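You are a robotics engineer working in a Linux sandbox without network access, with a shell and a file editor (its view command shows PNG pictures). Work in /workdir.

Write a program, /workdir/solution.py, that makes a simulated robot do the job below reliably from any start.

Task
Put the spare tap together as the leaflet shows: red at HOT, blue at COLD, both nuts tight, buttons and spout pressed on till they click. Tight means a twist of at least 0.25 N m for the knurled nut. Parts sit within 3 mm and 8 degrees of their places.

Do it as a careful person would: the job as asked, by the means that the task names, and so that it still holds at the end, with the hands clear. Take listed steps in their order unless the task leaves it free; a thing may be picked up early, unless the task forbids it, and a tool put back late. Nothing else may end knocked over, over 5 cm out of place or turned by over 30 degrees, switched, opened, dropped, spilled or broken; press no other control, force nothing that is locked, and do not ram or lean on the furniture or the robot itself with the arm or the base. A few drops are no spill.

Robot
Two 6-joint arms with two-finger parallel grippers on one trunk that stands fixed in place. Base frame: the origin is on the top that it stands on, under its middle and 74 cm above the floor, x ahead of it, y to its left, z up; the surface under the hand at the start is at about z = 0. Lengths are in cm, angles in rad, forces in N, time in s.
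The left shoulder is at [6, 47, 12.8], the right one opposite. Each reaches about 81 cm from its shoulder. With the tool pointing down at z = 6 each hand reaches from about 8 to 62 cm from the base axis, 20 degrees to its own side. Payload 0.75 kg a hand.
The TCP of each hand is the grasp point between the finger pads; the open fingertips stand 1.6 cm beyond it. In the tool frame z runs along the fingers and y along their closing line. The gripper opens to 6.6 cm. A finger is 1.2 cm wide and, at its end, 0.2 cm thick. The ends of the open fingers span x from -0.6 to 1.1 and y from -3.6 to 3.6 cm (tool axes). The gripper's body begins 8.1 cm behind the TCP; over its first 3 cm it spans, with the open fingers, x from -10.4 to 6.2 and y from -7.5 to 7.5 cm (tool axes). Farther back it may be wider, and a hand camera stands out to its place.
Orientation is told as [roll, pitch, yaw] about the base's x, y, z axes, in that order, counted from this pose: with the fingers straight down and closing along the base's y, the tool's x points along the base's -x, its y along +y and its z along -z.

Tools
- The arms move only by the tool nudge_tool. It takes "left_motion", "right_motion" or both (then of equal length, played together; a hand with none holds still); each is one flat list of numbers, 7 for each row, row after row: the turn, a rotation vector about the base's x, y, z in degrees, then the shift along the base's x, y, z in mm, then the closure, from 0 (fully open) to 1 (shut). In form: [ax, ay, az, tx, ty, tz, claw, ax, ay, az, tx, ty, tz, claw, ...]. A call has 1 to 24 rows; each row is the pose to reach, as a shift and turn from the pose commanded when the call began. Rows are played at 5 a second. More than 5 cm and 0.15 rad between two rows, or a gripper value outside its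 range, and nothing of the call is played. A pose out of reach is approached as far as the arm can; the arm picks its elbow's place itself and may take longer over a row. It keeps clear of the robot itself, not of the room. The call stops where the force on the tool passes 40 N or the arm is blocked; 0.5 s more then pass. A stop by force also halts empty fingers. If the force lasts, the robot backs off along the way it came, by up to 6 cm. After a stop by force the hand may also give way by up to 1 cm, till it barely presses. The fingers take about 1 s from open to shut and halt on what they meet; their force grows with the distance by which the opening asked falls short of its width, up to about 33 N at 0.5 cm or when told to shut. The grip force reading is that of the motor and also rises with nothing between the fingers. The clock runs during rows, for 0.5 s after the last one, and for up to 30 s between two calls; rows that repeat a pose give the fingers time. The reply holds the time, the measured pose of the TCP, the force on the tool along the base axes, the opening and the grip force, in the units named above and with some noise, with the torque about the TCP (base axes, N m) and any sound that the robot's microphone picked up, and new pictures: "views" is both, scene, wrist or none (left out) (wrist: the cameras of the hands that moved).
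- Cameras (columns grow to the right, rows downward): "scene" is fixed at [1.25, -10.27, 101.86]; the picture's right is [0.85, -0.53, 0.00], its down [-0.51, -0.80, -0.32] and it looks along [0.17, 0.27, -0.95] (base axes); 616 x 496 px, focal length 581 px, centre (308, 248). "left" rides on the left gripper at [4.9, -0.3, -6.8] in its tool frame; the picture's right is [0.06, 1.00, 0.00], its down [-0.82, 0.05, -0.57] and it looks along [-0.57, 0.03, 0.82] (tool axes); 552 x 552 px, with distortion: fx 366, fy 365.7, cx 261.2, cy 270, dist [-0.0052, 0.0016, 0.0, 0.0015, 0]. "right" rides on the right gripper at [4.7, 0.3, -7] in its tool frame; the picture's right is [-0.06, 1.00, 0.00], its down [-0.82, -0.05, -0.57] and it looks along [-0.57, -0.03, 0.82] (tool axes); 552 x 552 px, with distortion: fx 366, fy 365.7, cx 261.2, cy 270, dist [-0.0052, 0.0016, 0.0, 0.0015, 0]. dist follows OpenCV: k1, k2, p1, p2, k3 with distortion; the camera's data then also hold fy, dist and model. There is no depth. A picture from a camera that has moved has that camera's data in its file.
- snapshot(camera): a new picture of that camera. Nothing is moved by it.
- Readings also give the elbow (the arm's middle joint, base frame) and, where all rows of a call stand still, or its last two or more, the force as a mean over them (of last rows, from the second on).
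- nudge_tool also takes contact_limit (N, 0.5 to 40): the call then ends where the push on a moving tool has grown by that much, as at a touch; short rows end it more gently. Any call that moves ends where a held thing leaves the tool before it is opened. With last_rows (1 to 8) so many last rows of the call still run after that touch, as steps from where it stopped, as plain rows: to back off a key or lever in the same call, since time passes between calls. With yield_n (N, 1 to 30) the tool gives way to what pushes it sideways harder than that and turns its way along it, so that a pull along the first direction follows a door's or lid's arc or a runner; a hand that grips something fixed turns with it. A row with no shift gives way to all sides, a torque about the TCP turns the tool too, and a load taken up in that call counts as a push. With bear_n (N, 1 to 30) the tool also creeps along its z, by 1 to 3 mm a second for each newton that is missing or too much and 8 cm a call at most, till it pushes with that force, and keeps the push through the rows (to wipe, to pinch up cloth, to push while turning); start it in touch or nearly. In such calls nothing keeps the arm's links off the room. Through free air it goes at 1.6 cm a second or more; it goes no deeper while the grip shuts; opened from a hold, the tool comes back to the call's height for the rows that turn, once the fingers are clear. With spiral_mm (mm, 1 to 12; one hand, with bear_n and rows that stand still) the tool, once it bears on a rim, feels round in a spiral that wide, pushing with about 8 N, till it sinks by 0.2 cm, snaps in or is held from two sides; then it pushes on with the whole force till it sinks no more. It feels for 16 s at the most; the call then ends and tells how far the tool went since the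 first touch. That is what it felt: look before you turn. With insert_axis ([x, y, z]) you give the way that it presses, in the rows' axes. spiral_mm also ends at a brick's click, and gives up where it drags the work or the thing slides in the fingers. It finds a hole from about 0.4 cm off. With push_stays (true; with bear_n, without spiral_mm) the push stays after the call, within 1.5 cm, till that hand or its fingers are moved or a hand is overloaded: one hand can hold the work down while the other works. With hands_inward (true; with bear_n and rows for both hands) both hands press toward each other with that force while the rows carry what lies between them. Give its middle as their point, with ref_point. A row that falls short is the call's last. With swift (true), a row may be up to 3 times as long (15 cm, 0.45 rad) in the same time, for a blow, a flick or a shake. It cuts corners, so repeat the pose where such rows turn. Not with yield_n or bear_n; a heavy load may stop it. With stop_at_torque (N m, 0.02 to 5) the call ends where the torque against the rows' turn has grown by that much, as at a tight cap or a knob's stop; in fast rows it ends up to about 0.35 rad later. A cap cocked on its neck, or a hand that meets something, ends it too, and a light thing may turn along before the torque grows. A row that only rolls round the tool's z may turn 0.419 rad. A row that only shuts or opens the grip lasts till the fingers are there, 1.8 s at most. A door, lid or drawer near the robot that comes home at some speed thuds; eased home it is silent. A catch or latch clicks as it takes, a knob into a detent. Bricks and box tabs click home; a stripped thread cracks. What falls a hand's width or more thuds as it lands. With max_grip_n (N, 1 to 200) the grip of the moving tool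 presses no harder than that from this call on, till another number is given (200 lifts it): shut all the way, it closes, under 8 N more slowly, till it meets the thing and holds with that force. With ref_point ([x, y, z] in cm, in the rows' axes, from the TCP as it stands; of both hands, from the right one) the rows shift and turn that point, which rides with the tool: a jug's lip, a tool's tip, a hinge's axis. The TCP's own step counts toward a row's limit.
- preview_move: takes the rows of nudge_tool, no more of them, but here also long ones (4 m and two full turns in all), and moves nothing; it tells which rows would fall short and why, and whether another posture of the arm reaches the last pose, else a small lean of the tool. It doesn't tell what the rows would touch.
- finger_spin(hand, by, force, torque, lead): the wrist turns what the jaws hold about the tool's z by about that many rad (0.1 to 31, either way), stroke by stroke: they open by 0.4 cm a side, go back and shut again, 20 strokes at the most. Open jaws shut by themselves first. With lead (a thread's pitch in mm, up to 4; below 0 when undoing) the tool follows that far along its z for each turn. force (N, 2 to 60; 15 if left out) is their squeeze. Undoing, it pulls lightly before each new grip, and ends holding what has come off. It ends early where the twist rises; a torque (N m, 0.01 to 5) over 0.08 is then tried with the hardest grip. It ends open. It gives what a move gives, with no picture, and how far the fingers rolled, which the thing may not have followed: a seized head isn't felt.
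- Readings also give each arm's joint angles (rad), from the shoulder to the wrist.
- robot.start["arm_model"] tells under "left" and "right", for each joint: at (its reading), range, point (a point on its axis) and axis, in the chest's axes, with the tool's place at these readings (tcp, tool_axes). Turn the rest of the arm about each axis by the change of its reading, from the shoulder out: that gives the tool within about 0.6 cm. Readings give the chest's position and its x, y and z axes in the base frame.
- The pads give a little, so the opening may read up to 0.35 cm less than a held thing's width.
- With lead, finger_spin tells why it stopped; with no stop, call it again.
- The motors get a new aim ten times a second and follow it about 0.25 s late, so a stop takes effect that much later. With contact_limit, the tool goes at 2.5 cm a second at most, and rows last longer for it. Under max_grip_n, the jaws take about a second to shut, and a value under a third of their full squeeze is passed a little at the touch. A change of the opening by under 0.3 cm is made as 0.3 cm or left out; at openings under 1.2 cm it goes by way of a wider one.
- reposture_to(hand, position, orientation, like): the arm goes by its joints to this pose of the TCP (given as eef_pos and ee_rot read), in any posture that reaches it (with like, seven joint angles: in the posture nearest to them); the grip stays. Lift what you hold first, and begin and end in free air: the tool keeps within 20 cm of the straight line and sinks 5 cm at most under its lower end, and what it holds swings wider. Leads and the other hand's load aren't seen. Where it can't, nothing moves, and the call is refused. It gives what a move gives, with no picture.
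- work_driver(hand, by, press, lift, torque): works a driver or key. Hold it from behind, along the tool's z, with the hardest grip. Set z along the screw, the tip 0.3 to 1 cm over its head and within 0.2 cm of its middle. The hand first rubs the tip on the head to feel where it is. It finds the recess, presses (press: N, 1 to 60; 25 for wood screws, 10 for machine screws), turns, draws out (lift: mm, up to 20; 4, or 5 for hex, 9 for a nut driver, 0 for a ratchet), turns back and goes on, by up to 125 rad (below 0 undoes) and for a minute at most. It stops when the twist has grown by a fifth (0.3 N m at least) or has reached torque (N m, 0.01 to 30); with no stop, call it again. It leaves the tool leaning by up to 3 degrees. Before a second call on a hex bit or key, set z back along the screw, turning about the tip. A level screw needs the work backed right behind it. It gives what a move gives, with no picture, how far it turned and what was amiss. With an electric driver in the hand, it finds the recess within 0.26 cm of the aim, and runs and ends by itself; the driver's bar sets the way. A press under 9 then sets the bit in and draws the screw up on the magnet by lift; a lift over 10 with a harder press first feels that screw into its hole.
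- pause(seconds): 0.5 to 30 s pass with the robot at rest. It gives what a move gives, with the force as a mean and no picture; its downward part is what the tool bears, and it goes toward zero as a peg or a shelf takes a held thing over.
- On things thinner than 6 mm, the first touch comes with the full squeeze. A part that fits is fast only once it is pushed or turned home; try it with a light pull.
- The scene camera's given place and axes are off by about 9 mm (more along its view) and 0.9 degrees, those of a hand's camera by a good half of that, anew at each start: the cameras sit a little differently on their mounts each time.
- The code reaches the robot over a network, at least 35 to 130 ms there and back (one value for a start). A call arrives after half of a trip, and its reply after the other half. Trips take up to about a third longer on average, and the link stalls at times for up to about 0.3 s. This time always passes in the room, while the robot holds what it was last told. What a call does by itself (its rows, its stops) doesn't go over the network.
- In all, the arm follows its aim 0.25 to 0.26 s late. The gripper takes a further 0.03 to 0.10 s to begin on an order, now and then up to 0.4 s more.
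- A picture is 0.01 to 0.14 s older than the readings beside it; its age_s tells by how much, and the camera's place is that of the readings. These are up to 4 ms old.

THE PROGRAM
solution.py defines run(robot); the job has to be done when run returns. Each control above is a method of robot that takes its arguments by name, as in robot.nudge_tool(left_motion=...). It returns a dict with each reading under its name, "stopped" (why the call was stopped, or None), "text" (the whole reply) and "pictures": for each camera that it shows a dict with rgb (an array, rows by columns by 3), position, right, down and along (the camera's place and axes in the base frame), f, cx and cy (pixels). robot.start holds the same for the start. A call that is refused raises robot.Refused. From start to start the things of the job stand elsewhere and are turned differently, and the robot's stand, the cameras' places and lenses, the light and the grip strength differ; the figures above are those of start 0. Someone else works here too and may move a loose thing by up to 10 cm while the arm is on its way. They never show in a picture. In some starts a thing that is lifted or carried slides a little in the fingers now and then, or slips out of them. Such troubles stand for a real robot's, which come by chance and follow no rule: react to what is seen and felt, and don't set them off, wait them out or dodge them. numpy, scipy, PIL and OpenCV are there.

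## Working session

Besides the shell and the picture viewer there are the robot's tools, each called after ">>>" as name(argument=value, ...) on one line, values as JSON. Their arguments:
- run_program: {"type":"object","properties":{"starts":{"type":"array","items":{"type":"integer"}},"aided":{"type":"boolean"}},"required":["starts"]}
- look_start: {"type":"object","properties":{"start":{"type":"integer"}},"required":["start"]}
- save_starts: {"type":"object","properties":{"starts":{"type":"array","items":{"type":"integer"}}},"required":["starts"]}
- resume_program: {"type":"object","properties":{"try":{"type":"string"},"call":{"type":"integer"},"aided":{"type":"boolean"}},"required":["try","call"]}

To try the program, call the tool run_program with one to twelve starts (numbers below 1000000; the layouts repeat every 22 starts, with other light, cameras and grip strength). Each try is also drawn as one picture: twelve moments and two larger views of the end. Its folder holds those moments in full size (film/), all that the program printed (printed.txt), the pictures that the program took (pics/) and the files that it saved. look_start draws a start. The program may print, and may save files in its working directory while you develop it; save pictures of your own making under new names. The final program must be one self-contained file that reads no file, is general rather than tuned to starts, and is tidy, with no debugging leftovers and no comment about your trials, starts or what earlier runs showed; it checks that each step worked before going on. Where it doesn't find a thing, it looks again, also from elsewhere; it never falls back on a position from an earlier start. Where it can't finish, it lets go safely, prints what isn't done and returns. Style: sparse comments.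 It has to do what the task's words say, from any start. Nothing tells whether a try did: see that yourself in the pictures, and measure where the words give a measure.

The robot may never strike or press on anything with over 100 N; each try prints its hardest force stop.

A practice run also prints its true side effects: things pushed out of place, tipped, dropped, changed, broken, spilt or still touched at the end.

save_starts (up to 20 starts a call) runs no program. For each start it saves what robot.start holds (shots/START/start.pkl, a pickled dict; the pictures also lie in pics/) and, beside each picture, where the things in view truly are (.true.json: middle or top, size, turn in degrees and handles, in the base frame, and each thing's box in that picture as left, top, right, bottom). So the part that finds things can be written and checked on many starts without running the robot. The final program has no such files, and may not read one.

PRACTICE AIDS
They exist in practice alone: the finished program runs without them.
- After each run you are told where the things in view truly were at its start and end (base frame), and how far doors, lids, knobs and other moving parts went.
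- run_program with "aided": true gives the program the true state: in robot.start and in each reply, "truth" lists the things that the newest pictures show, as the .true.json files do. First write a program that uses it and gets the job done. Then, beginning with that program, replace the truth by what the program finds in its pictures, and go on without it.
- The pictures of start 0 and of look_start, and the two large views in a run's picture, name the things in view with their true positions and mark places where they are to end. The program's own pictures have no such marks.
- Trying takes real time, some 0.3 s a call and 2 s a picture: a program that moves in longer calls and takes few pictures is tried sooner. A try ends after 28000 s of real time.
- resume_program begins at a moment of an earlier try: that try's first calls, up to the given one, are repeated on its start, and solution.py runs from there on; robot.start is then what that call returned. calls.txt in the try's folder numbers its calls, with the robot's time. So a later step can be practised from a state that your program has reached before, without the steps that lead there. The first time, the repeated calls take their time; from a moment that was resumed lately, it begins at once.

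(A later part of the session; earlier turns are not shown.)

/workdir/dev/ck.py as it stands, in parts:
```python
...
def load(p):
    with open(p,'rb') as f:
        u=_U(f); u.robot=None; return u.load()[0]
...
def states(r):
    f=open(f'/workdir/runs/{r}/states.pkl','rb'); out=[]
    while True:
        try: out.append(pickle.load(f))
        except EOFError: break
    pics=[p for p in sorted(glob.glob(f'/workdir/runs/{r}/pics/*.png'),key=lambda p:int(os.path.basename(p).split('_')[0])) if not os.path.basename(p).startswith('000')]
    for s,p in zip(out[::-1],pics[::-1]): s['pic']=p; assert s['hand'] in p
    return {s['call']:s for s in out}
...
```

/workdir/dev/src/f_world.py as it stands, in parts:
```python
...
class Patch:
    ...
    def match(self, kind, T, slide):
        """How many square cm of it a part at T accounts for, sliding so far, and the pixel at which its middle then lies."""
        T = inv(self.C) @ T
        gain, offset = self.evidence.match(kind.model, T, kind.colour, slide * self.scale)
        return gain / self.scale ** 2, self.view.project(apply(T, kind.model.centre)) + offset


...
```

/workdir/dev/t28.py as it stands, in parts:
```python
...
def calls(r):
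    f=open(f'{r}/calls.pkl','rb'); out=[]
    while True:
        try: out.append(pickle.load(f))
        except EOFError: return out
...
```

View /workdir/pics/m1.png

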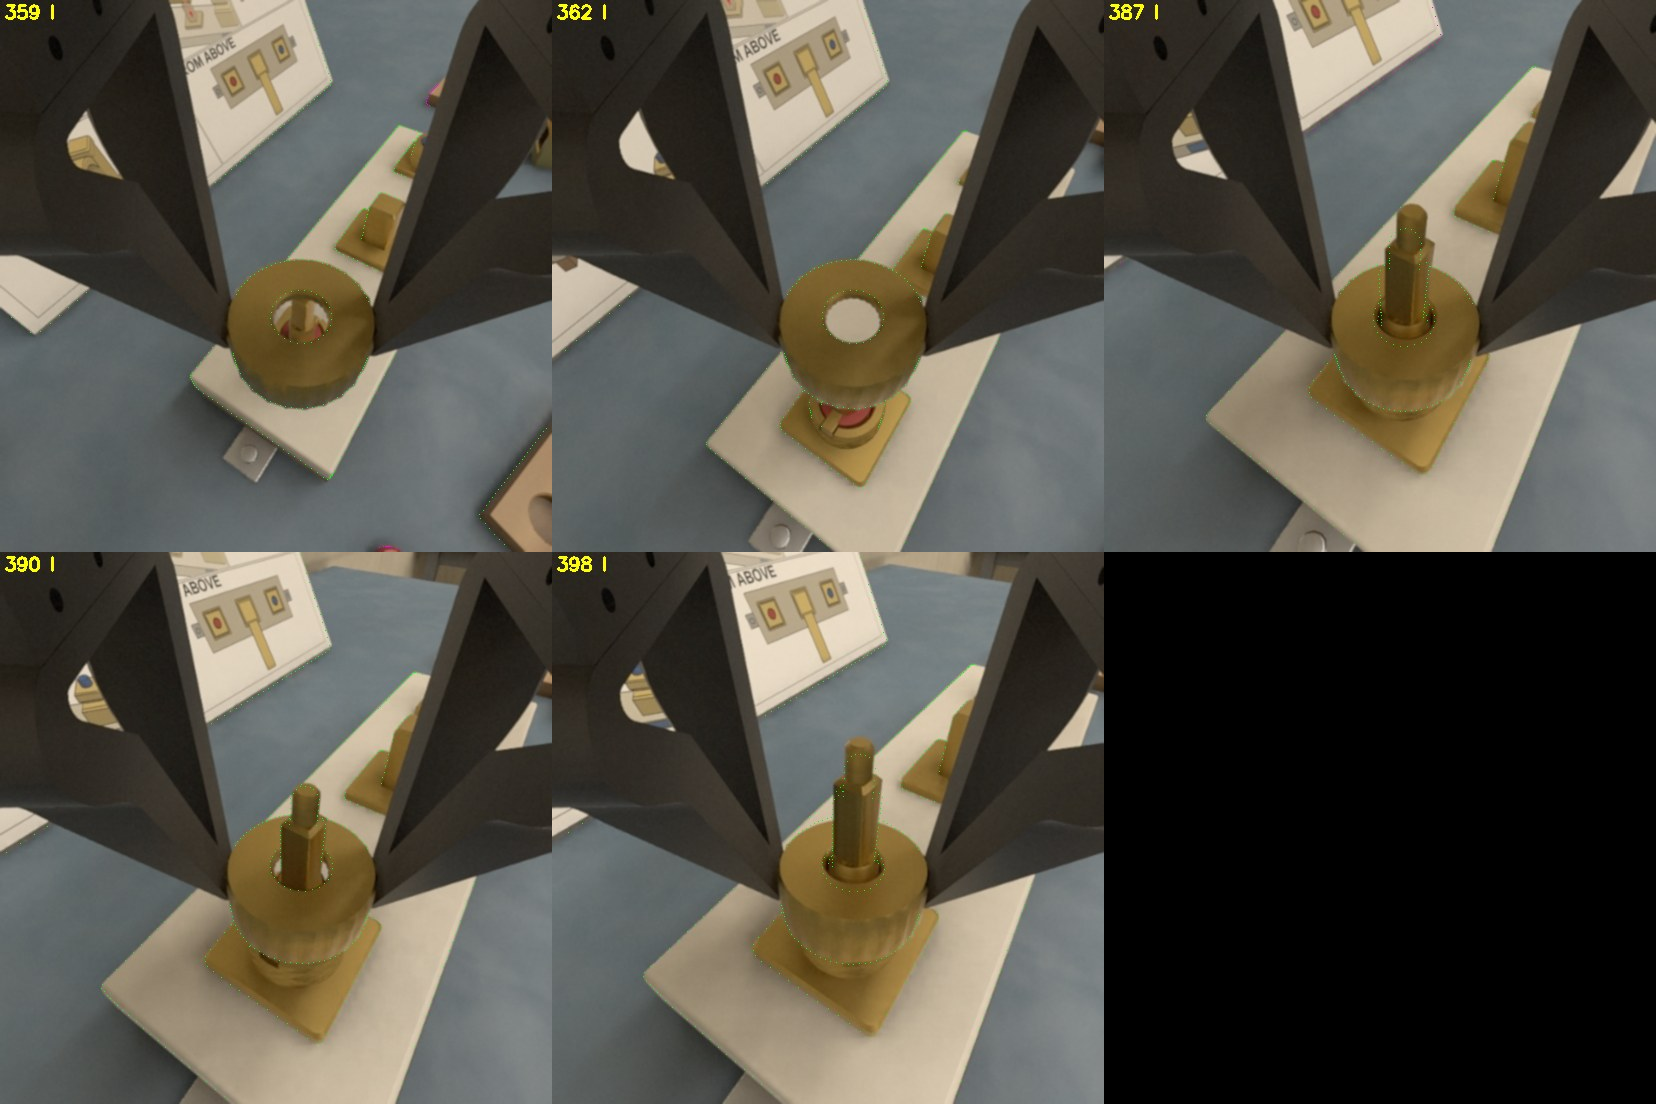

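```bash
cd /workdir; awk '$2>=371 && $2<=398' runs/032_start17/log.txt | grep '^~' | cut -c1-200 | head -50; grep -h "lowered nut" runs/02[4-9]*/log.txt runs/03*/log.txt | awk '{print}' | sed 's/[][]/ /g' | awk '{printf "%s %s %s | ", $4,$5,$6} END{print ""}' | fold -w 200 | head -30
```

```text
~ 371 left adjust [-0.58 -0.82 -0.14  0.12  0.75 -0.02] want [ 0.    0.    0.   -4.42 -1.39  1.  ] got [-0.43 -0.23 -1.03 -5.32 -1.18  0.86] lag [ 0.33 42.78  5.09  2.96  7.88 -2.66] [ 1.6 -1.3 -1.3]
~ 372 left lower 0.40 of 5.61 [-0.03 -0.16  5.  ] F [-2.9  4.8 -1.8] gap 3.93
~ 373 left lower 0.80 of 5.61 [ 0.03 -0.25  4.86] F [0.9 0.6 1.2] gap 3.93
~ 374 left lower 1.20 of 5.61 [-0.03 -0.16  4.34] F [ 1.5 -2.5  1.6] gap 3.93
~ 375 left lower 1.60 of 5.61 [ 0.03 -0.26  4.16] F [ 1.  -0.8  2.2] gap 3.93
~ 376 left lower 2.00 of 5.61 [ 0.02 -0.23  3.68] F [ 0.6 -0.9  1.4] gap 3.93
~ 377 left lower 2.40 of 5.61 [ 0.06 -0.31  3.34] F [ 1.6 -0.7  1.9] gap 3.93
~ 378 left lower 2.80 of 5.61 [ 0.04 -0.29  2.93] F [ 1.5 -1.2  2.5] gap 3.93
~ 379 left lower 3.20 of 5.61 [ 0.03 -0.3   2.56] F [ 1.5 -1.3  2.6] gap 3.93
~ 380 left lower 3.60 of 5.61 [ 0.04 -0.31  2.12] F [ 0.7 -0.5  0.9] gap 3.93
~ 381 left lower 4.00 of 5.61 [-0.   -0.25  1.51] F [-1.7  2.9  0.7] gap 3.93
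~ 382 left lower 4.40 of 5.61 [ 0.06 -0.32  1.35] F [ 0.1 -0.9  2.9] gap 3.93
~ 383 left lower 4.80 of 5.61 [ 0.02 -0.26  1.13] F [0.9 0.8 5.8] gap 3.93
~ 384 left lower 5.20 of 5.61 [ 0.05 -0.21  0.93] F [ 1.8  0.7 11.5] gap 3.89
~ 385 left lower 5.45 of 5.61 [ 0.05 -0.21  0.59] F [0.2 0.6 7.6] gap 3.89
~ 386 left lower 5.85 of 5.61 [ 0.07 -0.21  0.49] F [ 1.3  2.  13.5] gap 3.89
~ 387 left LOOK [35.46  4.55  7.88]
~ 387   saw deck q 0.95 n 149 chi 1 d 19 [-0.39  0.22  0.1   0.04  0.03 -0.09]
~ 387   saw red cartridge q 0.55 n 33 chi 0 d 9 [ 0.03 -0.06  0.05  0.13  0.12 -0.18]
~ 387   saw nut q 0.71 n 70 chi 7 d 10 [1.06 0.4  0.53 1.16 1.06 0.17]
~ 387   no fit leaflet vis 0.38 bare 0.00 q 0.44 n 14 d 34
~ 387   saw nut q 0.90 n 87 chi 0 d 10 [-0. -0. -0. -0.  0. -0.]
~ 390 left LOOK [35.41  4.7   8.61]
~ 390   saw deck q 0.91 n 141 chi 0 d 19 [-0.22  0.08  0.26  0.01  0.02 -0.07]
~ 390   saw red cartridge q 0.92 n 45 chi 6 d 10 [ 0.29 -0.13  0.62 -0.06  0.85 -0.35]
~ 390   saw nut q 0.86 n 86 chi 0 d 10 [-0.02  0.03 -0.09  0.45 -0.34 -0.02]
~ 390   saw leaflet q 0.49 n 19 chi 0 d 35 [-0.08 -1.23  0.33 -0.09 -0.   -0.05]
~ 391 left adjust [-0.3   0.57 -1.35  0.07 -0.05  0.35] want [ 0.    0.    2.26  0.    0.   -5.15] got [ 0.33  0.21  0.62 -3.77 -0.31 -2.19] lag [ 0.7  39.5   7.08 -1.5  -3.08  5.89] [ 2.5 -4.7 -0.2]
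~ 392 left adjust [ 0.28  0.81 -1.06  0.17 -0.25  0.15] want [ 0.    0.    1.81  3.56  0.   -3.31] got [-0.42 -0.05 -0.57  5.6   4.09 -7.44] lag [ 0.27 39.46  5.35  0.03  1.01  0.58] [ 3.4 -4.2 -1.7]
~ 393 left lower 0.40 of 1.25 [ 0.06 -0.04  1.05] F [-0.7  1.8  2.3] gap 3.89
~ 394 left lower 0.80 of 1.25 [ 0.06 -0.05  1.02] F [-0.7  2.1  8.9] gap 3.89
~ 395 left lower 1.05 of 1.25 [ 0.06 -0.11  0.8 ] F [-1.7  0.9  8.3] gap 3.89
~ 396 left lower 1.30 of 1.25 [ 0.08 -0.09  0.65] F [-0.7  2.5 10.5] gap 3.89
~ 397 left lower 1.55 of 1.25 [ 0.05 -0.06  0.47] F [-1.2  2.1 13.1] gap 3.89
~ 398 left LOOK [35.44  4.72  7.77]
~ 398   saw deck q 0.89 n 135 chi 1 d 19 [ 0.01  0.26 -0.2   0.01  0.03  0.02]
~ 398   saw red cartridge q 0.59 n 38 chi 0 d 9 [ 0.2  -0.08 -0.11  0.04 -0.06  0.15]
~ 398   saw nut q 0.63 n 61 chi 2 d 10 [-0.16 -0.37 -0.91 -0.61 -0.72  0.23]
~ 398   saw leaflet q 0.47 n 17 chi 0 d 35 [-0.17 -0.59  0.1  -0.04  0.01 -0.11]
~ 398   saw nut q 0.91 n 85 chi 0 d 10 [-0. -0. -0. -0.  0. -0.]
-0.64 -0.5 1.29 | -0.6 -0.48 0.3 | -0.13 0.53 0.58 | -1.05 -1.02 0.63 | -0.13 -0.19 0.49 | -0.62 0.54 0.96 | -0.2 -0.62 1.06 | 0.11 -0.35 0.41 | -0.38 0.12 1.06 | -0.72 -0.05 0.59 | -0.31 0.16 0.41 | 
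-0.12 -0.46 0.41 | -1.14 0.68 1.46 | -0.39 0.62 5.29 | 0.02 -0.76 0.6 | 0.13 0.58 0.84 | 0.04 -0.21 0.34 | -0.16 0.72 0.66 | -0.27 -0.37 0.8 | 1.03 -0.19 2.6 | -0.73 -0.86 0.13 | -0.66 0.49 0.31 | -0.
42 -0.48 0.55 | 0.64 -0.75 6.08 | 0.23 0.33 0.74 | -0.16 -0.5 0.79 | 1.15 4.6 29.34 | -0.54 1.39 9.86 | 0.25 1.43 10.18 | 0.09 0.52 3.78 | -0.53 2.02 10.32 | -1.31 -1.88 0.31 | -0.47 0.45 0.26 | 0.93 
-0.14 -0.5 | 0.11 -0.48 0.99 | -0.7 -0.1 0.25 | -0.21 0.07 0.9 | -2.23 -0.87 4.88 | -0.68 -0.48 4.7 | -1.03 -0.35 10.52 | -1.84 -0.74 11.62 | -0.9 -0.35 4.86 | -1. -1.37 11.12 | -0.38 0.36 0.49 | 0.14
 -4.37 32.88 | 0.36 0.01 1.16 | -1.44 -0.3 1. | 0.12 -0.31 0.63 | -0.05 0.33 1.49 | 0.12 -0.29 -0.3 | -0.02 0.31 1.12 | 0.68 -0.65 0.76 | 
```

```bash
cd /workdir; cat dev/hooks.py | head -120; python - <<'E'
import pickle
c=pickle.load(open('runs/032_start17/calls.pkl','rb'))
print(len(c), type(c[0]))
print(c[387] if not isinstance(c[387],dict) else c[387].keys())
E
```

```text
import time as _time, pickle as _pickle, os as _os
np.set_printoptions(linewidth=250, suppress=True, precision=2)
_LOG = open("log.txt", "w"); _ST = open("states.pkl", "wb"); _N = [0, 0]
def note(*a, level=1):
    print("" if level == 1 else "~", "%d" % _N[0], *a, file=_LOG, flush=True)
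def show(world, view, arm):
    im = np.ascontiguousarray((255 * (np.clip(view.rgb[..., ::-1], 0, 255) / 255.) ** .7).astype("uint8"))
    bodies = world.bodies(arm)
    for k, (m, T) in enumerate(bodies):
        if view.inside(view.project(apply(T, m.corners)), -20).any():
            o = Outline(view, m, T, bodies[:k] + bodies[k + 1:], 1)
            for p in o.uv: im[int(round(p[1])), int(round(p[0]))] = (0, 255, 0) if world.things[k].seen_in is view else (255, 0, 255)
    _pickle.dump(dict(call=_N[0], hand=arm.hand, gap=arm.gap, mount=arm.mount, balance=arm.balance, camera=arm.camera(), truth=arm.reply.get("truth"), things=[(t.kind.name, T, t.seen_in is view, type(t.parent).__name__) for t, (m, T) in zip(world.things, bodies)]), _ST); _ST.flush()
    im = im[::-1, ::-1].copy(); cv2.putText(im, "%d %s" % (_N[0], arm.hand[0]), (4, 18), 0, .6, (0, 255, 255), 2)
    _os.makedirs("an", exist_ok=True); cv2.imwrite("an/%04d.jpg" % _N[0], im, [1, 88])
class Recorder:
    def __init__(self, robot):
        self.r, self.start, self.Refused = robot, robot.start, robot.Refused
        self.f = open("calls.pkl", "wb"); self.dump("start", {}, robot.start)
    def dump(self, name, kw, o):
        o = dict(o); o["pictures"] = {k: {a: b for a, b in p.items() if a != "rgb"} for k, p in o.get("pictures", {}).items()}
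        _pickle.dump((name, kw, o), self.f); self.f.flush()
    def __getattr__(self, name):
        def call(**kw):
            _N[0] += 1
            try: o = getattr(self.r, name)(**kw)
            except self.Refused as e: note("REFUSED", name, e); raise
            self.dump(name, kw, o)
            extra = [l for l in o["text"].split("\n") if not l.startswith(("t:", "left_", "right_", "chest ", "stops so far", "left joints allow", "right joints allow"))]
            if extra and name != "snapshot": note("TEXT", name, extra)
            return o
        return call
class _P(_pickle.Pickler):
    def persistent_id(self, o):
        if isinstance(o, Recorder): return ("robot",)
        if isinstance(o, Kind): return ("kind", o.name)
        if isinstance(o, Model): return ("model", next(k.name for k in _kinds() if k.model is o))
        if isinstance(o, View) and o is not self.keep: return ("none",)
class _U(_pickle.Unpickler):
    def persistent_load(self, p):
        if p[0] == "robot": return self.robot
        if p[0] == "none": return None
        k = next(k for k in _kinds() if k.name == p[1]); return k if p[0] == "kind" else k.model
    def find_class(self, m, n):
        return globals()[n] if n in globals() and not m.startswith(("numpy", "builtins", "scipy", "copyreg")) else super().find_class(m, n)
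def _kinds(): return [v for v in globals().values() if isinstance(v, Kind)]
def checkpoint(job, tag):
    import sys, types
    name = Kind.__module__
    if name not in sys.modules or not hasattr(sys.modules[name], "Kind"):
        sys.modules.setdefault(name, types.ModuleType(name)).__dict__.update({k: v for k, v in globals().items() if isinstance(v, type)})
    replies = [a.reply for a in job.arms]; view = job.last_view
    for a in job.arms: a.reply = {k: v for k, v in a.reply.items() if k != "pictures"}
    import copy
    job.last_view = copy.copy(view); job.last_view.rgb = job.last_view.maps = job.last_view.looks = job.last_view.yellow = job.last_view.red = job.last_view.light = None
    _os.makedirs("ck", exist_ok=True)
    with open("ck/%d.pkl" % _N[0], "wb") as f:
        p = _P(f); p.keep = job.last_view; p.dump((job, tag, _N[0]))
    job.last_view = view
    for a, r in zip(job.arms, replies): a.reply = r
    note("CHECKPOINT", tag)
def restore(robot):
    if robot.start["t"] < 1: return None, None
    with open(open("/workdir/dev/CK").read().strip(), "rb") as f:
        u = _U(f); u.robot = robot; job, tag, _N[0] = u.load()
    return job, tag
def truth(reply, *names):
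    return [(t["name"], t["centre"], t["yaw"], t["tilt"]) for t in reply.get("truth", []) if any(n in t["name"] for n in names)]
3 <class 'str'>Traceback (most recent call last):
  File "<stdin>", line 4, in <module>
IndexError: tuple index out of range
```

```bash
cd /workdir; cat dev/ck.py; cat > dev/t35.py <<'E'
import pickle,sys,numpy as np
np.set_printoptions(precision=2,suppress=True,linewidth=200)
def load(p):
    out=[]
    with open(p,'rb') as f:
        while True:
            try: out.append(pickle.load(f))
            except EOFError: return out
st=load('runs/032_start17/states.pkl')
for s in st:
    if 340<=s['call']<=476:
        tr={t['name']:t for t in s['truth'] or []}
        print(s['call'],[(k,t['centre'],t['tilt']) for k,t in tr.items() if ('nut' in k or 'cartridge' in k or 'deck' in k) and 'stand' not in k and abs(t['centre'][0]-35)<3 and t['centre'][1]>-7])
        C=s['camera']
        for n,T,seen,par in s['things']:
            O=C@T
            if par=='Arm' or n in('red cartridge',): print('    ',n,(O@[0,0,0.8 if n=='nut' else 3.125,1])[:3],O[:3,2])
E
python dev/t35.py
```

```text
import sys,os,runpy,types,pickle,glob
os.makedirs('/tmp/ckw',exist_ok=True); os.chdir('/tmp/ckw')
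M=types.ModuleType('solution'); sys.modules['solution']=M; exec(open('/workdir/solution.py').read(),M.__dict__); globals().update({k:v for k,v in M.__dict__.items() if not k.startswith('__')})
def load(p):
    with open(p,'rb') as f:
        u=_U(f); u.robot=None; return u.load()[0]
def cks(r): return sorted(glob.glob(f'/workdir/runs/{r}/ck/*.pkl'),key=lambda p:int(os.path.basename(p)[:-4]))
import json
def states(r):
    f=open(f'/workdir/runs/{r}/states.pkl','rb'); out=[]
    while True:
        try: out.append(pickle.load(f))
        except EOFError: break
    pics=[p for p in sorted(glob.glob(f'/workdir/runs/{r}/pics/*.png'),key=lambda p:int(os.path.basename(p).split('_')[0])) if not os.path.basename(p).startswith('000')]
    for s,p in zip(out[::-1],pics[::-1]): s['pic']=p; assert s['hand'] in p
    return {s['call']:s for s in out}
KIND={k.name:k for k in _kinds()}
def view_of(s):
    p=json.load(open(s['pic'][:-3]+'json')); p['rgb']=cv2.imread(s['pic'])[...,::-1]; v=View(p,s['balance'])
    v.blocked=v.mask(finger_model(s['gap']),inv(s['mount']),3).astype(np.float32); return v
def draw(v,items,text=''):
    im=np.ascontiguousarray((255*(np.clip(v.rgb[...,::-1],0,255)/255.)**.7).astype('uint8'))
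    for m,T,c in items:
        for p in Outline(v,m,T,(),1).uv: cv2.circle(im,(int(round(p[0])),int(round(p[1]))),1,c,-1)
    im=im[::-1,::-1].copy(); cv2.putText(im,text,(4,18),0,.6,(0,255,255),2); return im
sys.path.insert(0,'/workdir/dev'); from mont import mont
341 [('red cartridge', [35.0, 5.1, 7.7], 0)]
     red cartridge [35.2   5.14  7.63] [0. 0. 1.]
344 [('red cartridge', [35.0, 5.1, 7.7], 0)]
     red cartridge [35.2   5.14  7.63] [0. 0. 1.]
346 [('red cartridge', [35.0, 5.1, 7.7], 0)]
     red cartridge [35.2   5.15  7.63] [0. 0. 1.]
359 [('red cartridge', [35.0, 5.1, 7.7], 0)]
     nut [33.34  8.58 14.25] [-0. -0.  1.]
     red cartridge [35.2   5.15  7.63] [0. 0. 1.]
362 [('red cartridge', [35.0, 5.1, 7.7], 0)]
     nut [35.14  5.08 12.13] [ 0. -0.  1.]
     red cartridge [35.2   5.15  7.63] [0. 0. 1.]
387 [('red cartridge', [35.1, 4.8, 7.7], 6)]
     nut [35.25  4.98  6.75] [0.   0.02 1.  ]
     red cartridge [35.2   5.14  7.63] [0. 0. 1.]
390 [('red cartridge', [35.0, 5.0, 7.7], 1)]
     nut [35.19  5.07  7.55] [0. 0. 1.]
     red cartridge [35.19  5.11  7.65] [ 0.   -0.01  1.  ]
398 [('red cartridge', [35.1, 4.8, 7.7], 6)]
     nut [35.23  5.06  6.71] [-0. -0.  1.]
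     red cartridge [35.19  5.11  7.65] [ 0.   -0.01  1.  ]
401 [('red cartridge', [35.0, 5.0, 7.7], 0)]
     nut [35.11  5.07 12.09] [ 0.01 -0.01  1.  ]
     red cartridge [35.19  5.11  7.65] [ 0.01 -0.01  1.  ]
424 [('red cartridge', [35.0, 4.9, 7.6], 1)]
     nut [35.17  5.07  7.26] [-0.01  0.01  1.  ]
     red cartridge [35.18  5.1   7.66] [ 0.01 -0.01  1.  ]
427 [('red cartridge', [35.1, 4.9, 7.7], 2)]
     nut [35.27  4.99  8.16] [-0. -0.  1.]
     red cartridge [35.18  5.1   7.66] [ 0.01 -0.01  1.  ]
433 [('red cartridge', [35.1, 4.9, 7.7], 3)]
     nut [35.24  4.96  7.43] [ 0. -0.  1.]
     red cartridge [35.18  5.09  7.66] [ 0.01 -0.01  1.  ]
436 [('red cartridge', [35.0, 5.0, 7.7], 1)]
     nut [35.16  5.07  8.18] [ 0. -0.  1.]
     red cartridge [35.18  5.09  7.66] [ 0.01 -0.01  1.  ]
445 [('red cartridge', [35.1, 4.8, 7.7], 6)]
     nut [35.19  5.07  6.77] [ 0.06 -0.12  0.99]
     red cartridge [35.18  5.09  7.66] [ 0.01 -0.01  1.  ]
448 [('red cartridge', [35.0, 5.0, 7.7], 0)]
     nut [35.1  5.1 12.1] [ 0. -0.  1.]
     red cartridge [35.18  5.09  7.66] [ 0.01 -0.01  1.  ]
471 [('red cartridge', [35.1, 4.9, 7.7], 2)]
     nut [35.28  5.05  7.38] [-0.01  0.01  1.  ]
     red cartridge [35.18  5.09  7.66] [ 0.01 -0.01  1.  ]
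475 [('red cartridge', [35.0, 5.0, 7.7], 0)]
     nut [10.82 -7.5   4.93] [-0.27 -0.07  0.96]
     red cartridge [35.18  5.09  7.66] [ 0.01 -0.01  1.  ]
```

```bash
cd /workdir; cat > dev/t35.py <<'E'
import pickle,sys,numpy as np
np.set_printoptions(precision=2,suppress=True,linewidth=200)
def load(p):
    out=[]
    with open(p,'rb') as f:
        while True:
            try: out.append(pickle.load(f))
            except EOFError: return out
st=load('runs/032_start17/states.pkl')
for s in st:
    if 358<=s['call']<=476:
        print(s['call'],[(t['name'],t['centre'],t['tilt']) for t in s['truth'] if abs(t['centre'][0]-35)<3 and t['centre'][1]>-7])
        C=s['camera']
        for n,T,seen,par in s['things']:
            O=C@T
            if par=='Arm' or n in('deck',): print('    ',n,(O@[0,0,0.8,1] if n=='nut' else O@[0,10,4,1])[:3],O[:3,2])
E
python dev/t35.py
```

```text
359 [('red cartridge', [35.0, 5.1, 7.7], 0), ('knurled nut', [33.2, 8.4, 14.2], 1)]
     deck [35.16  5.13  3.98] [ 0. -0.  1.]
     nut [33.34  8.58 14.25] [-0. -0.  1.]
362 [('red cartridge', [35.0, 5.1, 7.7], 0), ('knurled nut', [35.0, 4.9, 12.0], 0)]
     deck [35.16  5.13  3.98] [ 0. -0.  1.]
     nut [35.14  5.08 12.13] [ 0. -0.  1.]
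387 [('red cartridge', [35.1, 4.8, 7.7], 6), ('knurled nut', [35.1, 4.8, 6.7], 7)]
     deck [35.16  5.13  3.98] [ 0. -0.  1.]
     nut [35.25  4.98  6.75] [0.   0.02 1.  ]
390 [('red cartridge', [35.0, 5.0, 7.7], 1), ('knurled nut', [35.1, 4.8, 7.4], 0)]
     deck [35.16  5.13  3.98] [ 0. -0.  1.]
     nut [35.19  5.07  7.55] [0. 0. 1.]
398 [('red cartridge', [35.1, 4.8, 7.7], 6), ('knurled nut', [35.1, 4.8, 6.6], 8)]
     deck [35.16  5.13  3.98] [ 0. -0.  1.]
     nut [35.23  5.06  6.71] [-0. -0.  1.]
401 [('red cartridge', [35.0, 5.0, 7.7], 0), ('knurled nut', [35.0, 4.8, 11.9], 0)]
     deck [35.16  5.13  3.98] [ 0. -0.  1.]
     nut [35.11  5.07 12.09] [ 0.01 -0.01  1.  ]
424 [('red cartridge', [35.0, 4.9, 7.6], 1), ('knurled nut', [35.1, 4.8, 7.1], 1)]
     deck [35.16  5.13  3.98] [ 0. -0.  1.]
     nut [35.17  5.07  7.26] [-0.01  0.01  1.  ]
427 [('red cartridge', [35.1, 4.9, 7.7], 2), ('knurled nut', [35.2, 4.7, 8.0], 0)]
     deck [35.16  5.13  3.98] [ 0. -0.  1.]
     nut [35.27  4.99  8.16] [-0. -0.  1.]
433 [('red cartridge', [35.1, 4.9, 7.7], 3), ('knurled nut', [35.2, 4.7, 7.3], 0)]
     deck [35.16  5.13  3.98] [ 0. -0.  1.]
     nut [35.24  4.96  7.43] [ 0. -0.  1.]
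436 [('red cartridge', [35.0, 5.0, 7.7], 1), ('knurled nut', [35.1, 4.8, 8.0], 0)]
     deck [35.16  5.13  3.98] [ 0. -0.  1.]
     nut [35.16  5.07  8.18] [ 0. -0.  1.]
445 [('red cartridge', [35.1, 4.8, 7.7], 6), ('knurled nut', [35.1, 4.8, 6.7], 8)]
     deck [35.16  5.13  3.98] [ 0. -0.  1.]
     nut [35.19  5.07  6.77] [ 0.06 -0.12  0.99]
448 [('red cartridge', [35.0, 5.0, 7.7], 0), ('knurled nut', [35.0, 4.8, 12.0], 0)]
     deck [35.16  5.13  3.98] [ 0. -0.  1.]
     nut [35.1  5.1 12.1] [ 0. -0.  1.]
471 [('red cartridge', [35.1, 4.9, 7.7], 2), ('knurled nut', [35.2, 4.7, 7.3], 1)]
     deck [35.16  5.13  3.98] [ 0. -0.  1.]
     nut [35.28  5.05  7.38] [-0.01  0.01  1.  ]
475 [('red cartridge', [35.0, 5.0, 7.7], 0)]
     deck [35.16  5.13  3.98] [ 0. -0.  1.]
     nut [10.82 -7.5   4.93] [-0.27 -0.07  0.96]
```

```bash
cd /workdir; cat > dev/t36.py <<'E'
import re,glob,sys,numpy as np,collections
np.set_printoptions(precision=2,suppress=True,linewidth=200)
D=collections.defaultdict(list)
for f in sorted(glob.glob('runs/02[4-8]*/log.txt')+glob.glob('runs/032*/log.txt')):
    kind=None
    for l in open(f):
        if l.startswith('~'): continue
        m=re.match(r' ?\d+ pick (.*) (left|right)',l)
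        if m: kind,hand,hs=m[1],m[2],[]
        m=re.match(r' ?\d+ held True \[(.*)\] (\S+) q (\S+)',l)
        if m and kind: hs.append([float(x) for x in m[1].split()]+[float(m[2]),float(m[3])])
        m=re.match(r' ?\d+ lowered .* \[(.*)\] \[',l)
        if m and kind and len(hs)>=2:
            D[kind].append((f.split('/')[1],hand,hs[1],[float(x) for x in m[1].split()])); kind=None
for k,v in D.items():
    H=np.array([x[2] for x in v]); L=np.array([x[3] for x in v])
    print(k,len(v),'median',np.median(H,0),'mad',1.48*np.median(abs(H-np.median(H,0)),0),'low',np.median(L,0)[:3], (abs(L[:,2])>2.7).mean())
for x in D['nut']: print(x[0],x[1],np.array(x[2]),np.array(x[3][:3]))
E
python dev/t36.py
```

```text
spout 25 median [ 0.23  0.04 -0.05 -0.01 -0.03  0.02  4.07  0.75] mad [0.71 0.07 0.86 0.31 0.65 0.15 0.01 0.07] low [0.33 1.04 3.59] 0.88
red cartridge 20 median [-0.04  0.01 -0.84 -0.07 -0.18 -0.07  0.68  0.81] mad [0.24 0.04 0.71 0.21 0.41 0.24 0.   0.05] low [-0.58 -0.29  0.88] 0.1
blue cartridge 19 median [ 0.54 -0.01 -0.85  0.08 -0.13 -0.06  0.68  0.91] mad [0.47 0.03 1.11 0.13 0.37 0.31 0.   0.01] low [-0.08 -0.27  0.66] 0.05263157894736842
nut 39 median [ 0.45 -0.02 -1.27  0.05 -0.02  0.02  3.93  0.84] mad [0.41 0.06 0.81 0.24 0.53 0.28 0.03 0.04] low [-0.2  -0.19  0.76] 0.1282051282051282
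cover 38 median [ 0.12 -0.01 -0.46 -0.04 -0.07 -0.04  5.14  0.94] mad [0.64 0.03 0.75 0.32 0.4  0.13 0.01 0.01] low [-0.4  -0.18  0.45] 0.18421052631578946
handle 38 median [-0.05 -0.01 -0.39  0.03 -0.11 -0.06  4.33  0.93] mad [0.46 0.03 0.94 0.3  0.46 0.18 0.01 0.04] low [ 0.13 -0.33  0.81] 0.10526315789473684
red button 19 median [-0.33 -0.01 -0.28  0.12  1.2   0.    1.88  0.93] mad [0.49 0.04 1.01 0.15 0.34 0.   0.03 0.01] low [ 0.02 -0.25 -0.16] 0.0
blue button 19 median [-0.27 -0.03 -0.24  0.    1.48  0.    1.87  0.92] mad [0.43 0.07 0.7  0.22 0.59 0.04 0.01 0.03] low [0.02 0.1  0.3 ] 0.05263157894736842
flange 19 median [ 0.11 -0.02 -0.87 -0.06 -0.18  0.01  5.36  0.91] mad [0.61 0.03 0.83 0.22 0.74 0.21 0.01 0.04] low [ 0.29 -0.21  1.39] 0.15789473684210525
026_start96 right [ 0.2   0.   -1.83 -0.1  -0.25 -0.06  3.94  0.86] [-0.64 -0.5   1.29]
026_start96 right [ 0.43  0.05 -1.98 -0.01 -0.34 -0.02  3.92  0.86] [-0.6  -0.48  0.3 ]
026_start97 left [-0.19 -0.04 -1.32 -0.3  -0.79 -0.27  3.94  0.83] [-0.13  0.53  0.58]
026_start97 right [ 0.93  0.16 -1.93 -0.21 -0.84 -0.23  3.89  0.9 ] [-1.05 -1.02  0.63]
028_start100 left [ 0.29 -0.14  0.14  0.26  0.46  0.29  3.96  0.85] [-0.13 -0.19  0.49]
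028_start100 left [ 0.76 -0.1  -1.48 -0.12 -0.45  0.32  3.95  0.88] [-0.62  0.54  0.96]
028_start101 left [ 0.23 -0.12 -0.5   0.43  0.15 -0.18  3.93  0.82] [-0.2  -0.62  1.06]
028_start101 right [ 0.69  0.03 -0.83 -0.09 -0.46  0.22  3.96  0.79] [ 0.11 -0.35  0.41]
028_start102 left [ 0.25 -0.05 -0.37  0.49 -0.42  0.2   3.89  0.82] [-0.38  0.12  1.06]
028_start102 right [ 0.75 -0.07 -1.46 -0.19  1.05  0.12  3.94  0.81] [-0.72 -0.05  0.59]
028_start103 left [-0.44 -0.04 -1.57  0.31 -0.02  0.13  3.92  0.87] [-0.31  0.16  0.41]
028_start103 right [ 0.64  0.03 -0.63  0.18  0.75 -0.52  3.96  0.81] [-0.12 -0.46  0.41]
028_start104 left [ 0.43 -0.05 -2.99  0.19  0.05 -0.19  3.91  0.8 ] [-1.14  0.68  1.46]
028_start104 right [ 1.49 -0.02 -1.71  0.13  0.58 -0.18  3.91  0.9 ] [-0.39  0.62  5.29]
028_start86 left [ 0.88  0.03 -0.6  -0.38  0.34  0.27  3.89  0.88] [0.13 0.58 0.84]
028_start86 right [ 0.92  0.04 -0.77  0.06  0.46  0.11  3.94  0.9 ] [ 0.04 -0.21  0.34]
028_start87 left [ 0.44  0.   -1.07  0.17 -0.12  0.26  3.9   0.83] [-0.16  0.72  0.66]
028_start87 right [ 0.58 -0.04 -1.33  0.05  0.06  0.17  3.94  0.84] [-0.27 -0.37  0.8 ]
028_start90 right [ 0.98  0.15  1.94  0.29  1.2  -0.41  3.89  0.91] [ 1.03 -0.19  2.6 ]
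028_start90 right [ 0.43  0.04 -1.48  0.05 -0.19  0.47  3.91  0.87] [-0.73 -0.86  0.13]
028_start92 left [ 0.54 -0.04 -1.04  0.38 -0.88  0.09  3.89  0.86] [-0.66  0.49  0.31]
028_start92 right [ 1.61  0.   -0.05  0.13 -0.22 -0.11  3.92  0.82] [-0.42 -0.48  0.55]
028_start93 left [-0.25 -0.02 -2.09 -0.19 -0.03  0.02  3.91  0.86] [ 0.64 -0.75  6.08]
028_start93 right [ 0.39  0.02 -1.98  0.18 -0.07 -0.29  3.93  0.83] [-0.16 -0.5   0.79]
028_start98 right [ 1.35  0.01 -1.02  0.12 -0.28 -0.14  3.93  0.92] [ 1.15  4.6  29.34]
028_start98 right [ 1.29  0.01 -1.96  0.52 -1.24  0.07  3.96  0.87] [-0.47  0.45  0.26]
028_start99 right [-0.07 -0.03 -1.58 -0.38  1.14 -0.08  3.96  0.88] [ 0.93 -0.14 -0.5 ]
028_start99 right [ 0.28 -0.04 -1.27  0.17  0.58  0.08  3.92  0.83] [ 0.11 -0.48  0.99]
032_start15 left [ 0.01 -0.18 -1.04  1.62 -0.87  0.05  3.97  0.84] [-0.7  -0.1   0.25]
032_start15 right [ 0.26  0.02 -0.58 -0.21 -0.8  -0.43  3.94  0.79] [-0.21  0.07  0.9 ]
032_start17 left [ 0.84 -0.07 -1.27 -0.1   0.34 -0.01  3.93  0.82] [-2.23 -0.87  4.88]
032_start17 left [ 0.13 -0.09 -2.27 -0.1   0.19  0.03  3.96  0.84] [-0.38  0.36  0.49]
032_start17 right [ 1.03 -0.02 -0.53  0.01  0.38  0.21  3.89  0.94] [ 0.14 -4.37 32.88]
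032_start18 right [ 0.23  0.01 -1.05 -0.29  0.13 -0.09  3.94  0.9 ] [-1.44 -0.3   1.  ]
032_start18 right [ 1.38 -0.03  0.14  0.7  -0.02 -0.26  3.94  0.85] [ 0.12 -0.31  0.63]
032_start24 left [ 0.45 -0.06 -0.72 -0.14  0.3   0.59  3.94  0.81] [-0.05  0.33  1.49]
032_start24 right [ 0.73  0.05 -1.43  0.15  0.65 -0.24  3.94  0.79] [ 0.12 -0.29 -0.3 ]
032_start44 left [ 0.22 -0.11 -0.55 -0.07 -0.14 -0.17  3.89  0.83] [-0.02  0.31  1.12]
032_start44 right [ 0.72  0.08 -1.54 -0.11  0.17  0.17  3.94  0.82] [ 0.68 -0.65  0.76]
```

```bash
cd /workdir; python - <<'E'
import json,pickle
L=json.load(open('dev/layouts.json')); print(type(L), len(L)); x=L[0] if isinstance(L,list) else L['0']; print(str(x)[:1500])
f=open('runs/032_start17/states.pkl','rb'); s=pickle.load(f); print(s['truth'])
E
grep -c "does not go on" runs/02[0-9]*/log.txt runs/03*/log.txt | grep -v ":0"; for f in runs/02[1-8]*/log.txt; do awk '/^ [0-9]+ pick/{n=0} /lowered/{n++; k=$3} /placed/{print k, n}' $f; done | sort | uniq -c
```

```text
<class 'dict'> 22
[{'name': 'red cartridge', 'centre': [14.1, 32.8, 3.2], 'yaw': 42.0, 'tilt': 0}, {'name': 'valve cover', 'centre': [43.0, 20.9, 1.7], 'yaw': -93.0, 'tilt': 0}, {'name': 'square handle', 'centre': [16.1, 22.0, 1.1], 'yaw': 5.0, 'tilt': 0}, {'name': 'blue cartridge', 'centre': [42.9, 29.1, 3.2], 'yaw': -32.0, 'tilt': 0}, {'name': 'valve cover', 'centre': [51.2, 46.7, 1.7], 'yaw': -111.0, 'tilt': 0}, {'name': 'square handle', 'centre': [34.9, 36.5, 1.1], 'yaw': 139.0, 'tilt': 0}, {'name': 'spout flange', 'centre': [16.3, -5.7, 0.7], 'yaw': 72.0, 'tilt': 0}, {'name': 'knurled nut', 'centre': [13.0, 2.6, 0.8], 'yaw': 42.0, 'tilt': 0}, {'name': 'red button', 'centre': [37.5, 26.3, 0.6], 'yaw': 93.0, 'tilt': 0}, {'name': 'knurled nut', 'centre': [26.0, -9.1, 0.8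], 'yaw': 59.0, 'tilt': 0}, {'name': 'blue button', 'centre': [22.5, 32.9, 0.6], 'yaw': 128.0, 'tilt': 0}, {'name': 'tap spout', 'centre': [38.2, -7.7, 4.3], 'yaw': 172.0, 'tilt': 16}, {'name': 'cartridge stand', 'centre': [21.5, 12.0, 0.7], 'yaw': -90.0, 'tilt': 0}, {'name': 'leaflet', 'centre': [59.6, 13.2, 13.3], 'yaw': -93.0, 'tilt': 0}, {'name': 'spout stand', 'centre': [37.7, -22.0, 1.7], 'yaw': -90.0, 'tilt': 0}]
[{'name': 'red cartridge', 'centre': [28.2, -1.5, 3.2], 'size': [2.9, 2.1, 6.3], 'yaw': 127.0, 'tilt': 0, 'foot_top_z': [0.0, 6.3]}, {'name': 'valve cover', 'centre': [29.8, 33.1, 1.7], 'size': [5.2, 5.2, 3.3], 'yaw': -30.0, 'tilt': 0, 'foot_top_z': [0.0, 3.3]}, {'name': 'square handle', 'centre': [49.5, 21.6, 1.1], 'size': [4.4, 4.4, 2.1], 'yaw': 62.0, 'tilt': 0, 'foot_top_z': [0.0, 2.1]}, {'name': 'blue cartridge', 'centre': [42.9, 2.6, 3.2], 'size': [2.9, 2.1, 6.3], 'yaw': 29.0, 'tilt': 0, 'foot_top_z': [0.0, 6.3]}, {'name': 'valve cover', 'centre': [30.7, 21.8, 1.7], 'size': [5.2, 5.2, 3.3], 'yaw': -94.0, 'tilt': 0, 'foot_top_z': [0.0, 3.3]}, {'name': 'square handle', 'centre': [12.4, 10.9, 1.1], 'size': [4.4, 4.4, 2.1], 'yaw': 69.0, 'tilt': 0, 'foot_top_z': [0.0, 2.1]}, {'name': 'spout flange', 'centre': [11.8, -20.7, 0.7], 'size': [5.4, 5.4, 1.4], 'yaw': 40.0, 'tilt': 0, 'foot_top_z': [0.0, 1.4]}, {'name': 'knurled nut', 'centre': [24.2, -7.4, 0.8], 'size': [4.0, 4.0, 1.6], 'yaw': 15.0, 'tilt': 0, 'foot_top_z': [0.0, 1.6]}, {'name': 'red button', 'centre': [26.0, 11.0, 0.6], 'size': [2.0, 2.0, 1.2], 'yaw': 105.0, 'tilt': 0, 'foot_top_z': [0.0, 1.2]}, {'name': 'knurled nut', 'centre': [21.9, -21.8, 0.8], 'size': [4.0, 4.0, 1.6], 'yaw': -147.0, 'tilt': 0, 'foot_top_z': [0.0, 1.6]}, {'name': 'blue button', 'centre': [20.3, 29.9, 0.6], 'size': [2.0, 2.0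, 1.2], 'yaw': -113.0, 'tilt': 0, 'foot_top_z': [0.0, 1.2]}, {'name': 'tap spout', 'centre': [23.6, -34.7, 2.1], 'size': [4.4, 14.4, 10.7], 'yaw': 15.0, 'tilt': 89, 'foot_top_z': [-0.1, 4.4]}, {'name': 'spout stand', 'centre': [33.8, -35.4, 1.7], 'size': [8.0, 12.5, 3.3], 'yaw': -93.0, 'tilt': 0, 'foot_top_z': [0.0, 3.3]}, {'name': 'cartridge stand', 'centre': [21.5, 2.0, 0.7], 'size': [10.0, 4.4, 1.4], 'yaw': -90.0, 'tilt': 0, 'foot_top_z': [0.0, 1.4]}]
runs/021_start75/log.txt:1
runs/032_start17/log.txt:1
     68 blue 1
      5 blue 2
     63 cover 1
      8 cover 2
      1 cover 3
     32 flange 1
      3 flange 2
      1 flange 3
     67 handle 1
      5 handle 2
     67 nut 1
      5 nut 2
      1 nut 6
     70 red 1
      3 red 2
     30 spout 1
      4 spout 2
      1 spout 3
      1 spout 4
```

```bash
cd /workdir; cat dev/src/c_view.py | sed -n 120,290p; cat dev/hq4.py | head -60
```

```text
    def match(self, model, T, colour, slide):
        """Best gain of a model's silhouette within so many pixels of its place, and its offset there."""
        shapes = [((p + 0.5) / self.step - 0.5 + self.pad, m) for p, m in self.view.outlines(model, T)]
        if not shapes:
            return -np.inf, np.zeros(2)
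        r = min(int(slide / self.step) + 1, self.pad - 1)
        points, size = np.vstack([p for p, _ in shapes]), np.array(self.inner[HOLE].shape[::-1])
        lo = np.clip(np.floor(points.min(0)) - 3, r, size - r - 1).astype(int)
        hi = np.clip(np.ceil(points.max(0)) + 3, lo + 1, size - r).astype(int)
        label = np.zeros((hi - lo)[::-1], np.uint8)
        for polygon, material in shapes:
            inset = polygon - 0.35 * unit(polygon - polygon.mean(0))
            cv2.fillConvexPoly(label, np.round((inset - lo) * 8).astype(np.int32), material, shift=3)
        window = np.s_[lo[1] - r:hi[1] + r, lo[0] - r:hi[0] + r]
        ring = (cv2.dilate(label, np.ones((5, 5))) > 0) & (label == 0)
        layers = [(self.inner[m], label == m) for m in {m for _, m in shapes} if m in self.inner]
        gain = sum(cv2.matchTemplate(e[window], t.astype(np.float32), cv2.TM_CCORR)
                   for e, t in layers + [(-0.6 * self.of[colour], ring)])
        _, best, _, at = cv2.minMaxLoc(gain)
        return best * self.step ** 2, (np.array(at) - r) * self.step


def cast(bodies, rays):
    """First hit of camera rays among (model, pose in the camera) pairs."""
    depth, material = np.full(len(rays), np.inf), np.zeros(len(rays), int)
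    for model, T in bodies:
        c = apply(T, model.centre)
        if len(rays) and c @ c - max((rays @ c).max(), 0) ** 2 < model.radius ** 2:
            d, m = model.cast(inv(T)[:3, 3], rays @ T[:3, :3])
            material = np.where(d < depth, m, material)
            depth = np.minimum(d, depth)
    return depth, material


def contrast(maps, inner, outer):
    """A value that falls from 1 to 0 where the inner material gives way to the outer one."""
    yellow, red, light = np.moveaxis(maps, -1, 0)
    if inner == outer or inner == HOLE:
        return light * (-2.0 if inner == HOLE else 2.0)
    if RED in (inner, outer):
        value, first = ramp(red - 0.3 * np.maximum(yellow - 0.4, 0), *((0.15, 0.8) if BRASS not in (inner, outer) else (0.4, 0.9))), RED
    elif DARK in (inner, outer):
        value, first = -1.2 * light, DARK
    elif BLUE in (inner, outer):
        value, first = ramp(-yellow, *((0.08, 0.45) if TABLE in (inner, outer) else (-0.6, 0.4))), BLUE
    elif TABLE in (inner, outer):
        value, first = -ramp(yellow, 0.08, 0.6 if WHITE not in (inner, outer) else 0.4), TABLE
    elif WHITE in (inner, outer):
        value, first = -ramp(yellow, 0.5, 1.0), WHITE
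    else:
        value, first = ramp(red - 0.35 * yellow, 0.0, 0.25), WOOD
    return value if inner == first else -value


def fall(value):
    return 0.5 * (value[:, :-4] + value[:, 1:-3] - value[:, 3:-1] - value[:, 4:])


class Outline:
    """The visible edge points of a posed model, and what the picture shows across them."""

    def __init__(self, view, model, T, others=(), reach=8, inner_edges=True, detail=0):
        P = apply(T, model.points)
        eye = inv(T)[:3, 3] - model.points
        f1, f2 = (model.n1 * eye).sum(1), (model.n2 * eye).sum(1)
        hole = model.material == HOLE
        close = reach < 20 and norm(apply(T, model.centre)) < detail
        rim = (f1 > 0.25 * norm(eye, axis=1)) & ((f2 > 0) | close | (not detail))
        crease = close & model.sharp & (np.minimum(f1, f2) > 0.15 * norm(eye, axis=1))
        i = np.flatnonzero(np.where(hole, rim, (f1 * f2 < 0) | crease) & (P[:, 2] > 1.5))
        uv = view.project(P[i])
        along = view.project(P[i] + 0.01 * model.tangent[i] @ T[:3, :3].T) - uv
        normal = unit(along[:, ::-1] * [1, -1])
        outward = np.where(hole[i, None], -model.n2[i], model.n1[i] / np.abs(f1[i, None]) + model.n2[i] / np.abs(f2[i, None]))
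        normal *= np.sign(((view.project(P[i] + 0.01 * unit(outward) @ T[:3, :3].T) - uv) * normal).sum(1))[:, None]
        weight = np.minimum(norm(along, axis=1) * 100 * model.length[i] / 6, 1)
        keep = view.inside(uv)
        i, uv, normal, weight = i[keep], uv[keep], normal[keep], weight[keep]
        own = norm(P[i], axis=1)
        bodies = [(model, T), *others]
        rays = unit(P[i]) if len(i) else P[i]
        ahead = np.minimum(cast(bodies[:1], rays)[0], cast(others, rays)[0] + 0.4 * close)
        behind, outer = cast(bodies, view.rays(uv + 2.5 * normal))
        inner = model.material[i]
        keep = (ahead > own - 0.12) & ((behind > own + 0.05) | (inner == HOLE) | ((outer != inner) & (behind > own - 0.3)))
        if detail:  # anything may show through a hole
            inner, outer = np.where(hole[i], BRASS, inner), np.where(hole[i], BRASS, np.where(crease[i], inner, outer))
            keep |= (hole | crease)[i] & (ahead > own - 0.12)
        if not (inner_edges or close):
            keep &= inner != outer
        self.in_picture = weight[keep].sum()
        if keep.any():
            keep &= view.sample(view.blocked, uv) < 0.01
        self.index, self.uv, self.normal = i[keep], uv[keep], normal[keep]
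        self.inner, self.outer = inner[keep], outer[keep]
        self.close, self.main = close, close | (self.inner != self.outer)
        self.weight = weight[keep] * np.where(self.main, 1, 0.3)
        self.view, self.points, self.reach = view, model.points[self.index], reach
        if len(self.index):
            self._scan()

    def _scan(self):
        steps = np.arange(-self.reach - 2, self.reach + 3)
        at = self.uv[:, None] + steps[:, None] * self.normal[:, None]
        maps, rgb = self.view.sample(self.view.maps, at), self.view.sample(self.view.rgb, at)
        value = np.zeros(at.shape[:2])
        for a, b in set(zip(self.inner, self.outer)):
            k = (self.inner == a) & (self.outer == b)
            value[k] = contrast(maps[k], a, b)
        same = (self.inner == self.outer)[:, None]
        self.score = np.clip(np.where(same, np.abs(fall(value)), fall(value)), 0, 1)
        if self.close:  # brass mirrors what is around it, so any change of shade may be its edge
            shade = np.minimum(norm(fall(maps) * [1.5, 1.5, 3.0], axis=2), 0.6)
            shiny = ((self.inner == BRASS) & ~np.isin(self.outer, (RED, BLUE)))[:, None]
            self.score = np.where(same, shade, np.maximum(self.score, shade * shiny))
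        self.score[self.view.sample(self.view.blocked, at[:, 2:-2]) > 0.01] = 0
        self.slope = norm(rgb[:, 2:] - rgb[:, :-2], axis=2)
        self.steps = steps[2:-2]

    def match(self, expected, sigma):
        """Offset and strength of the likeliest edge near the expected offsets."""
        rows = np.arange(len(expected))
        k = (self.score * (0.02 + np.exp(-0.5 * ((self.steps - expected[:, None]) / sigma) ** 2))).argmax(1)
        strength = self.score[rows, k]
        near = np.clip(k[:, None] + [0, 1, 2], 1, self.slope.shape[1] - 2)
        j = near[rows, self.slope[rows[:, None], near].argmax(1)]
        a, b, c = (self.slope[rows, j + d] for d in (-1, 0, 1))
        peak = (b >= a) & (b >= c)
        fine = np.clip(0.5 * (a - c) / np.minimum(a - 2 * b + c, -1e-6), -0.5, 0.5)
        return np.where(peak, j - 1 + fine, k) - self.reach, ramp(strength, 0.06, 0.4) * np.where(peak, 1, 0.4)

    def offsets(self, T):
        """How far each point has moved along its normal at pose T, and the derivative by a twist."""
        P = apply(T, self.points)
        n = self.normal * self.view.f / P[:, 2:]
        g = np.c_[n, -(n * P[:, :2]).sum(1) / P[:, 2]] @ T[:3, :3]
        return ((self.view.project(P) - self.uv) * self.normal).sum(1), np.c_[g, np.cross(self.points, g)]


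class Fit:
    """A model's pose in a picture; info is what the picture tells about a twist in the model's frame."""

    def __init__(self, T, info=None, pull=None, quality=0.0, amount=0.0, seen=0.0):
        self.T, self.quality, self.amount, self.seen = T, quality, amount, seen
        self.info = np.zeros((6, 6)) if info is None else info
        self.pull = np.zeros(6) if pull is None else pull


def fit(view, model, T, cov, others=(), reaches=(12, 5, 3), start=None, detail=0):
    """Refine the pose T, known up to the covariance cov, from the model's edges; its creases count when nearer than detail."""
    prior, T0, T = np.linalg.inv(cov), T, T if start is None else start
    for reach in reaches:
        line = Outline(view, model, T, others, reach, reach < 6, detail)
        if len(line.index) < 6:
            return Fit(T0)
        for sigma in np.geomspace(max(reach * 0.7, 2), max(reach * 0.2, 1.2), 4):
            offset, J = line.offsets(T)
            found, strength = line.match(offset, sigma)
            scale = max(sigma * 0.5, 0.6)
            x, away = np.zeros(6), untwist(inv(T0) @ T)
            for _ in range(3):
                error = found - offset - J @ x
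                w = line.weight * strength / (1 + (error / scale) ** 2) ** 1.5 / (1.5 * scale) ** 2
                H = J.T @ (J * w[:, None])
                x = np.linalg.solve(H + prior, J.T @ (w * (found - offset)) - prior @ away)
            T = T @ twist(x)
    error = found - line.offsets(T)[0]
    good = line.weight * strength * (np.abs(error) < 1.05 + 0.022 * view.f / apply(T, line.points)[:, 2])
    return Fit(T, H, J.T @ (w * error), good[line.main].sum() / (line.weight[line.main].sum() + 1), good.sum(),
               line.weight.sum() / (line.in_picture + 1e-6))
__name__='x'; exec(open('/workdir/dev/hc2.py').read())
R=pickle.load(open('/workdir/dev/hq.pkl','rb')); ims=[]
for a in sys.argv[1:]:
    r,c=a.split(':'); s=next(s for s in H if s['run']=='019_start'+r and s['call']==int(c))
    o=[o for key,kind,out in R if key[0]==s['run'] for o in out if o[0]==int(c)]; T=o[0][6] if o else s['T']
    ims.append(crop(s,T,KIND[s['kind']].model))
mont(ims,3,'/workdir/pics/m1.png')
```

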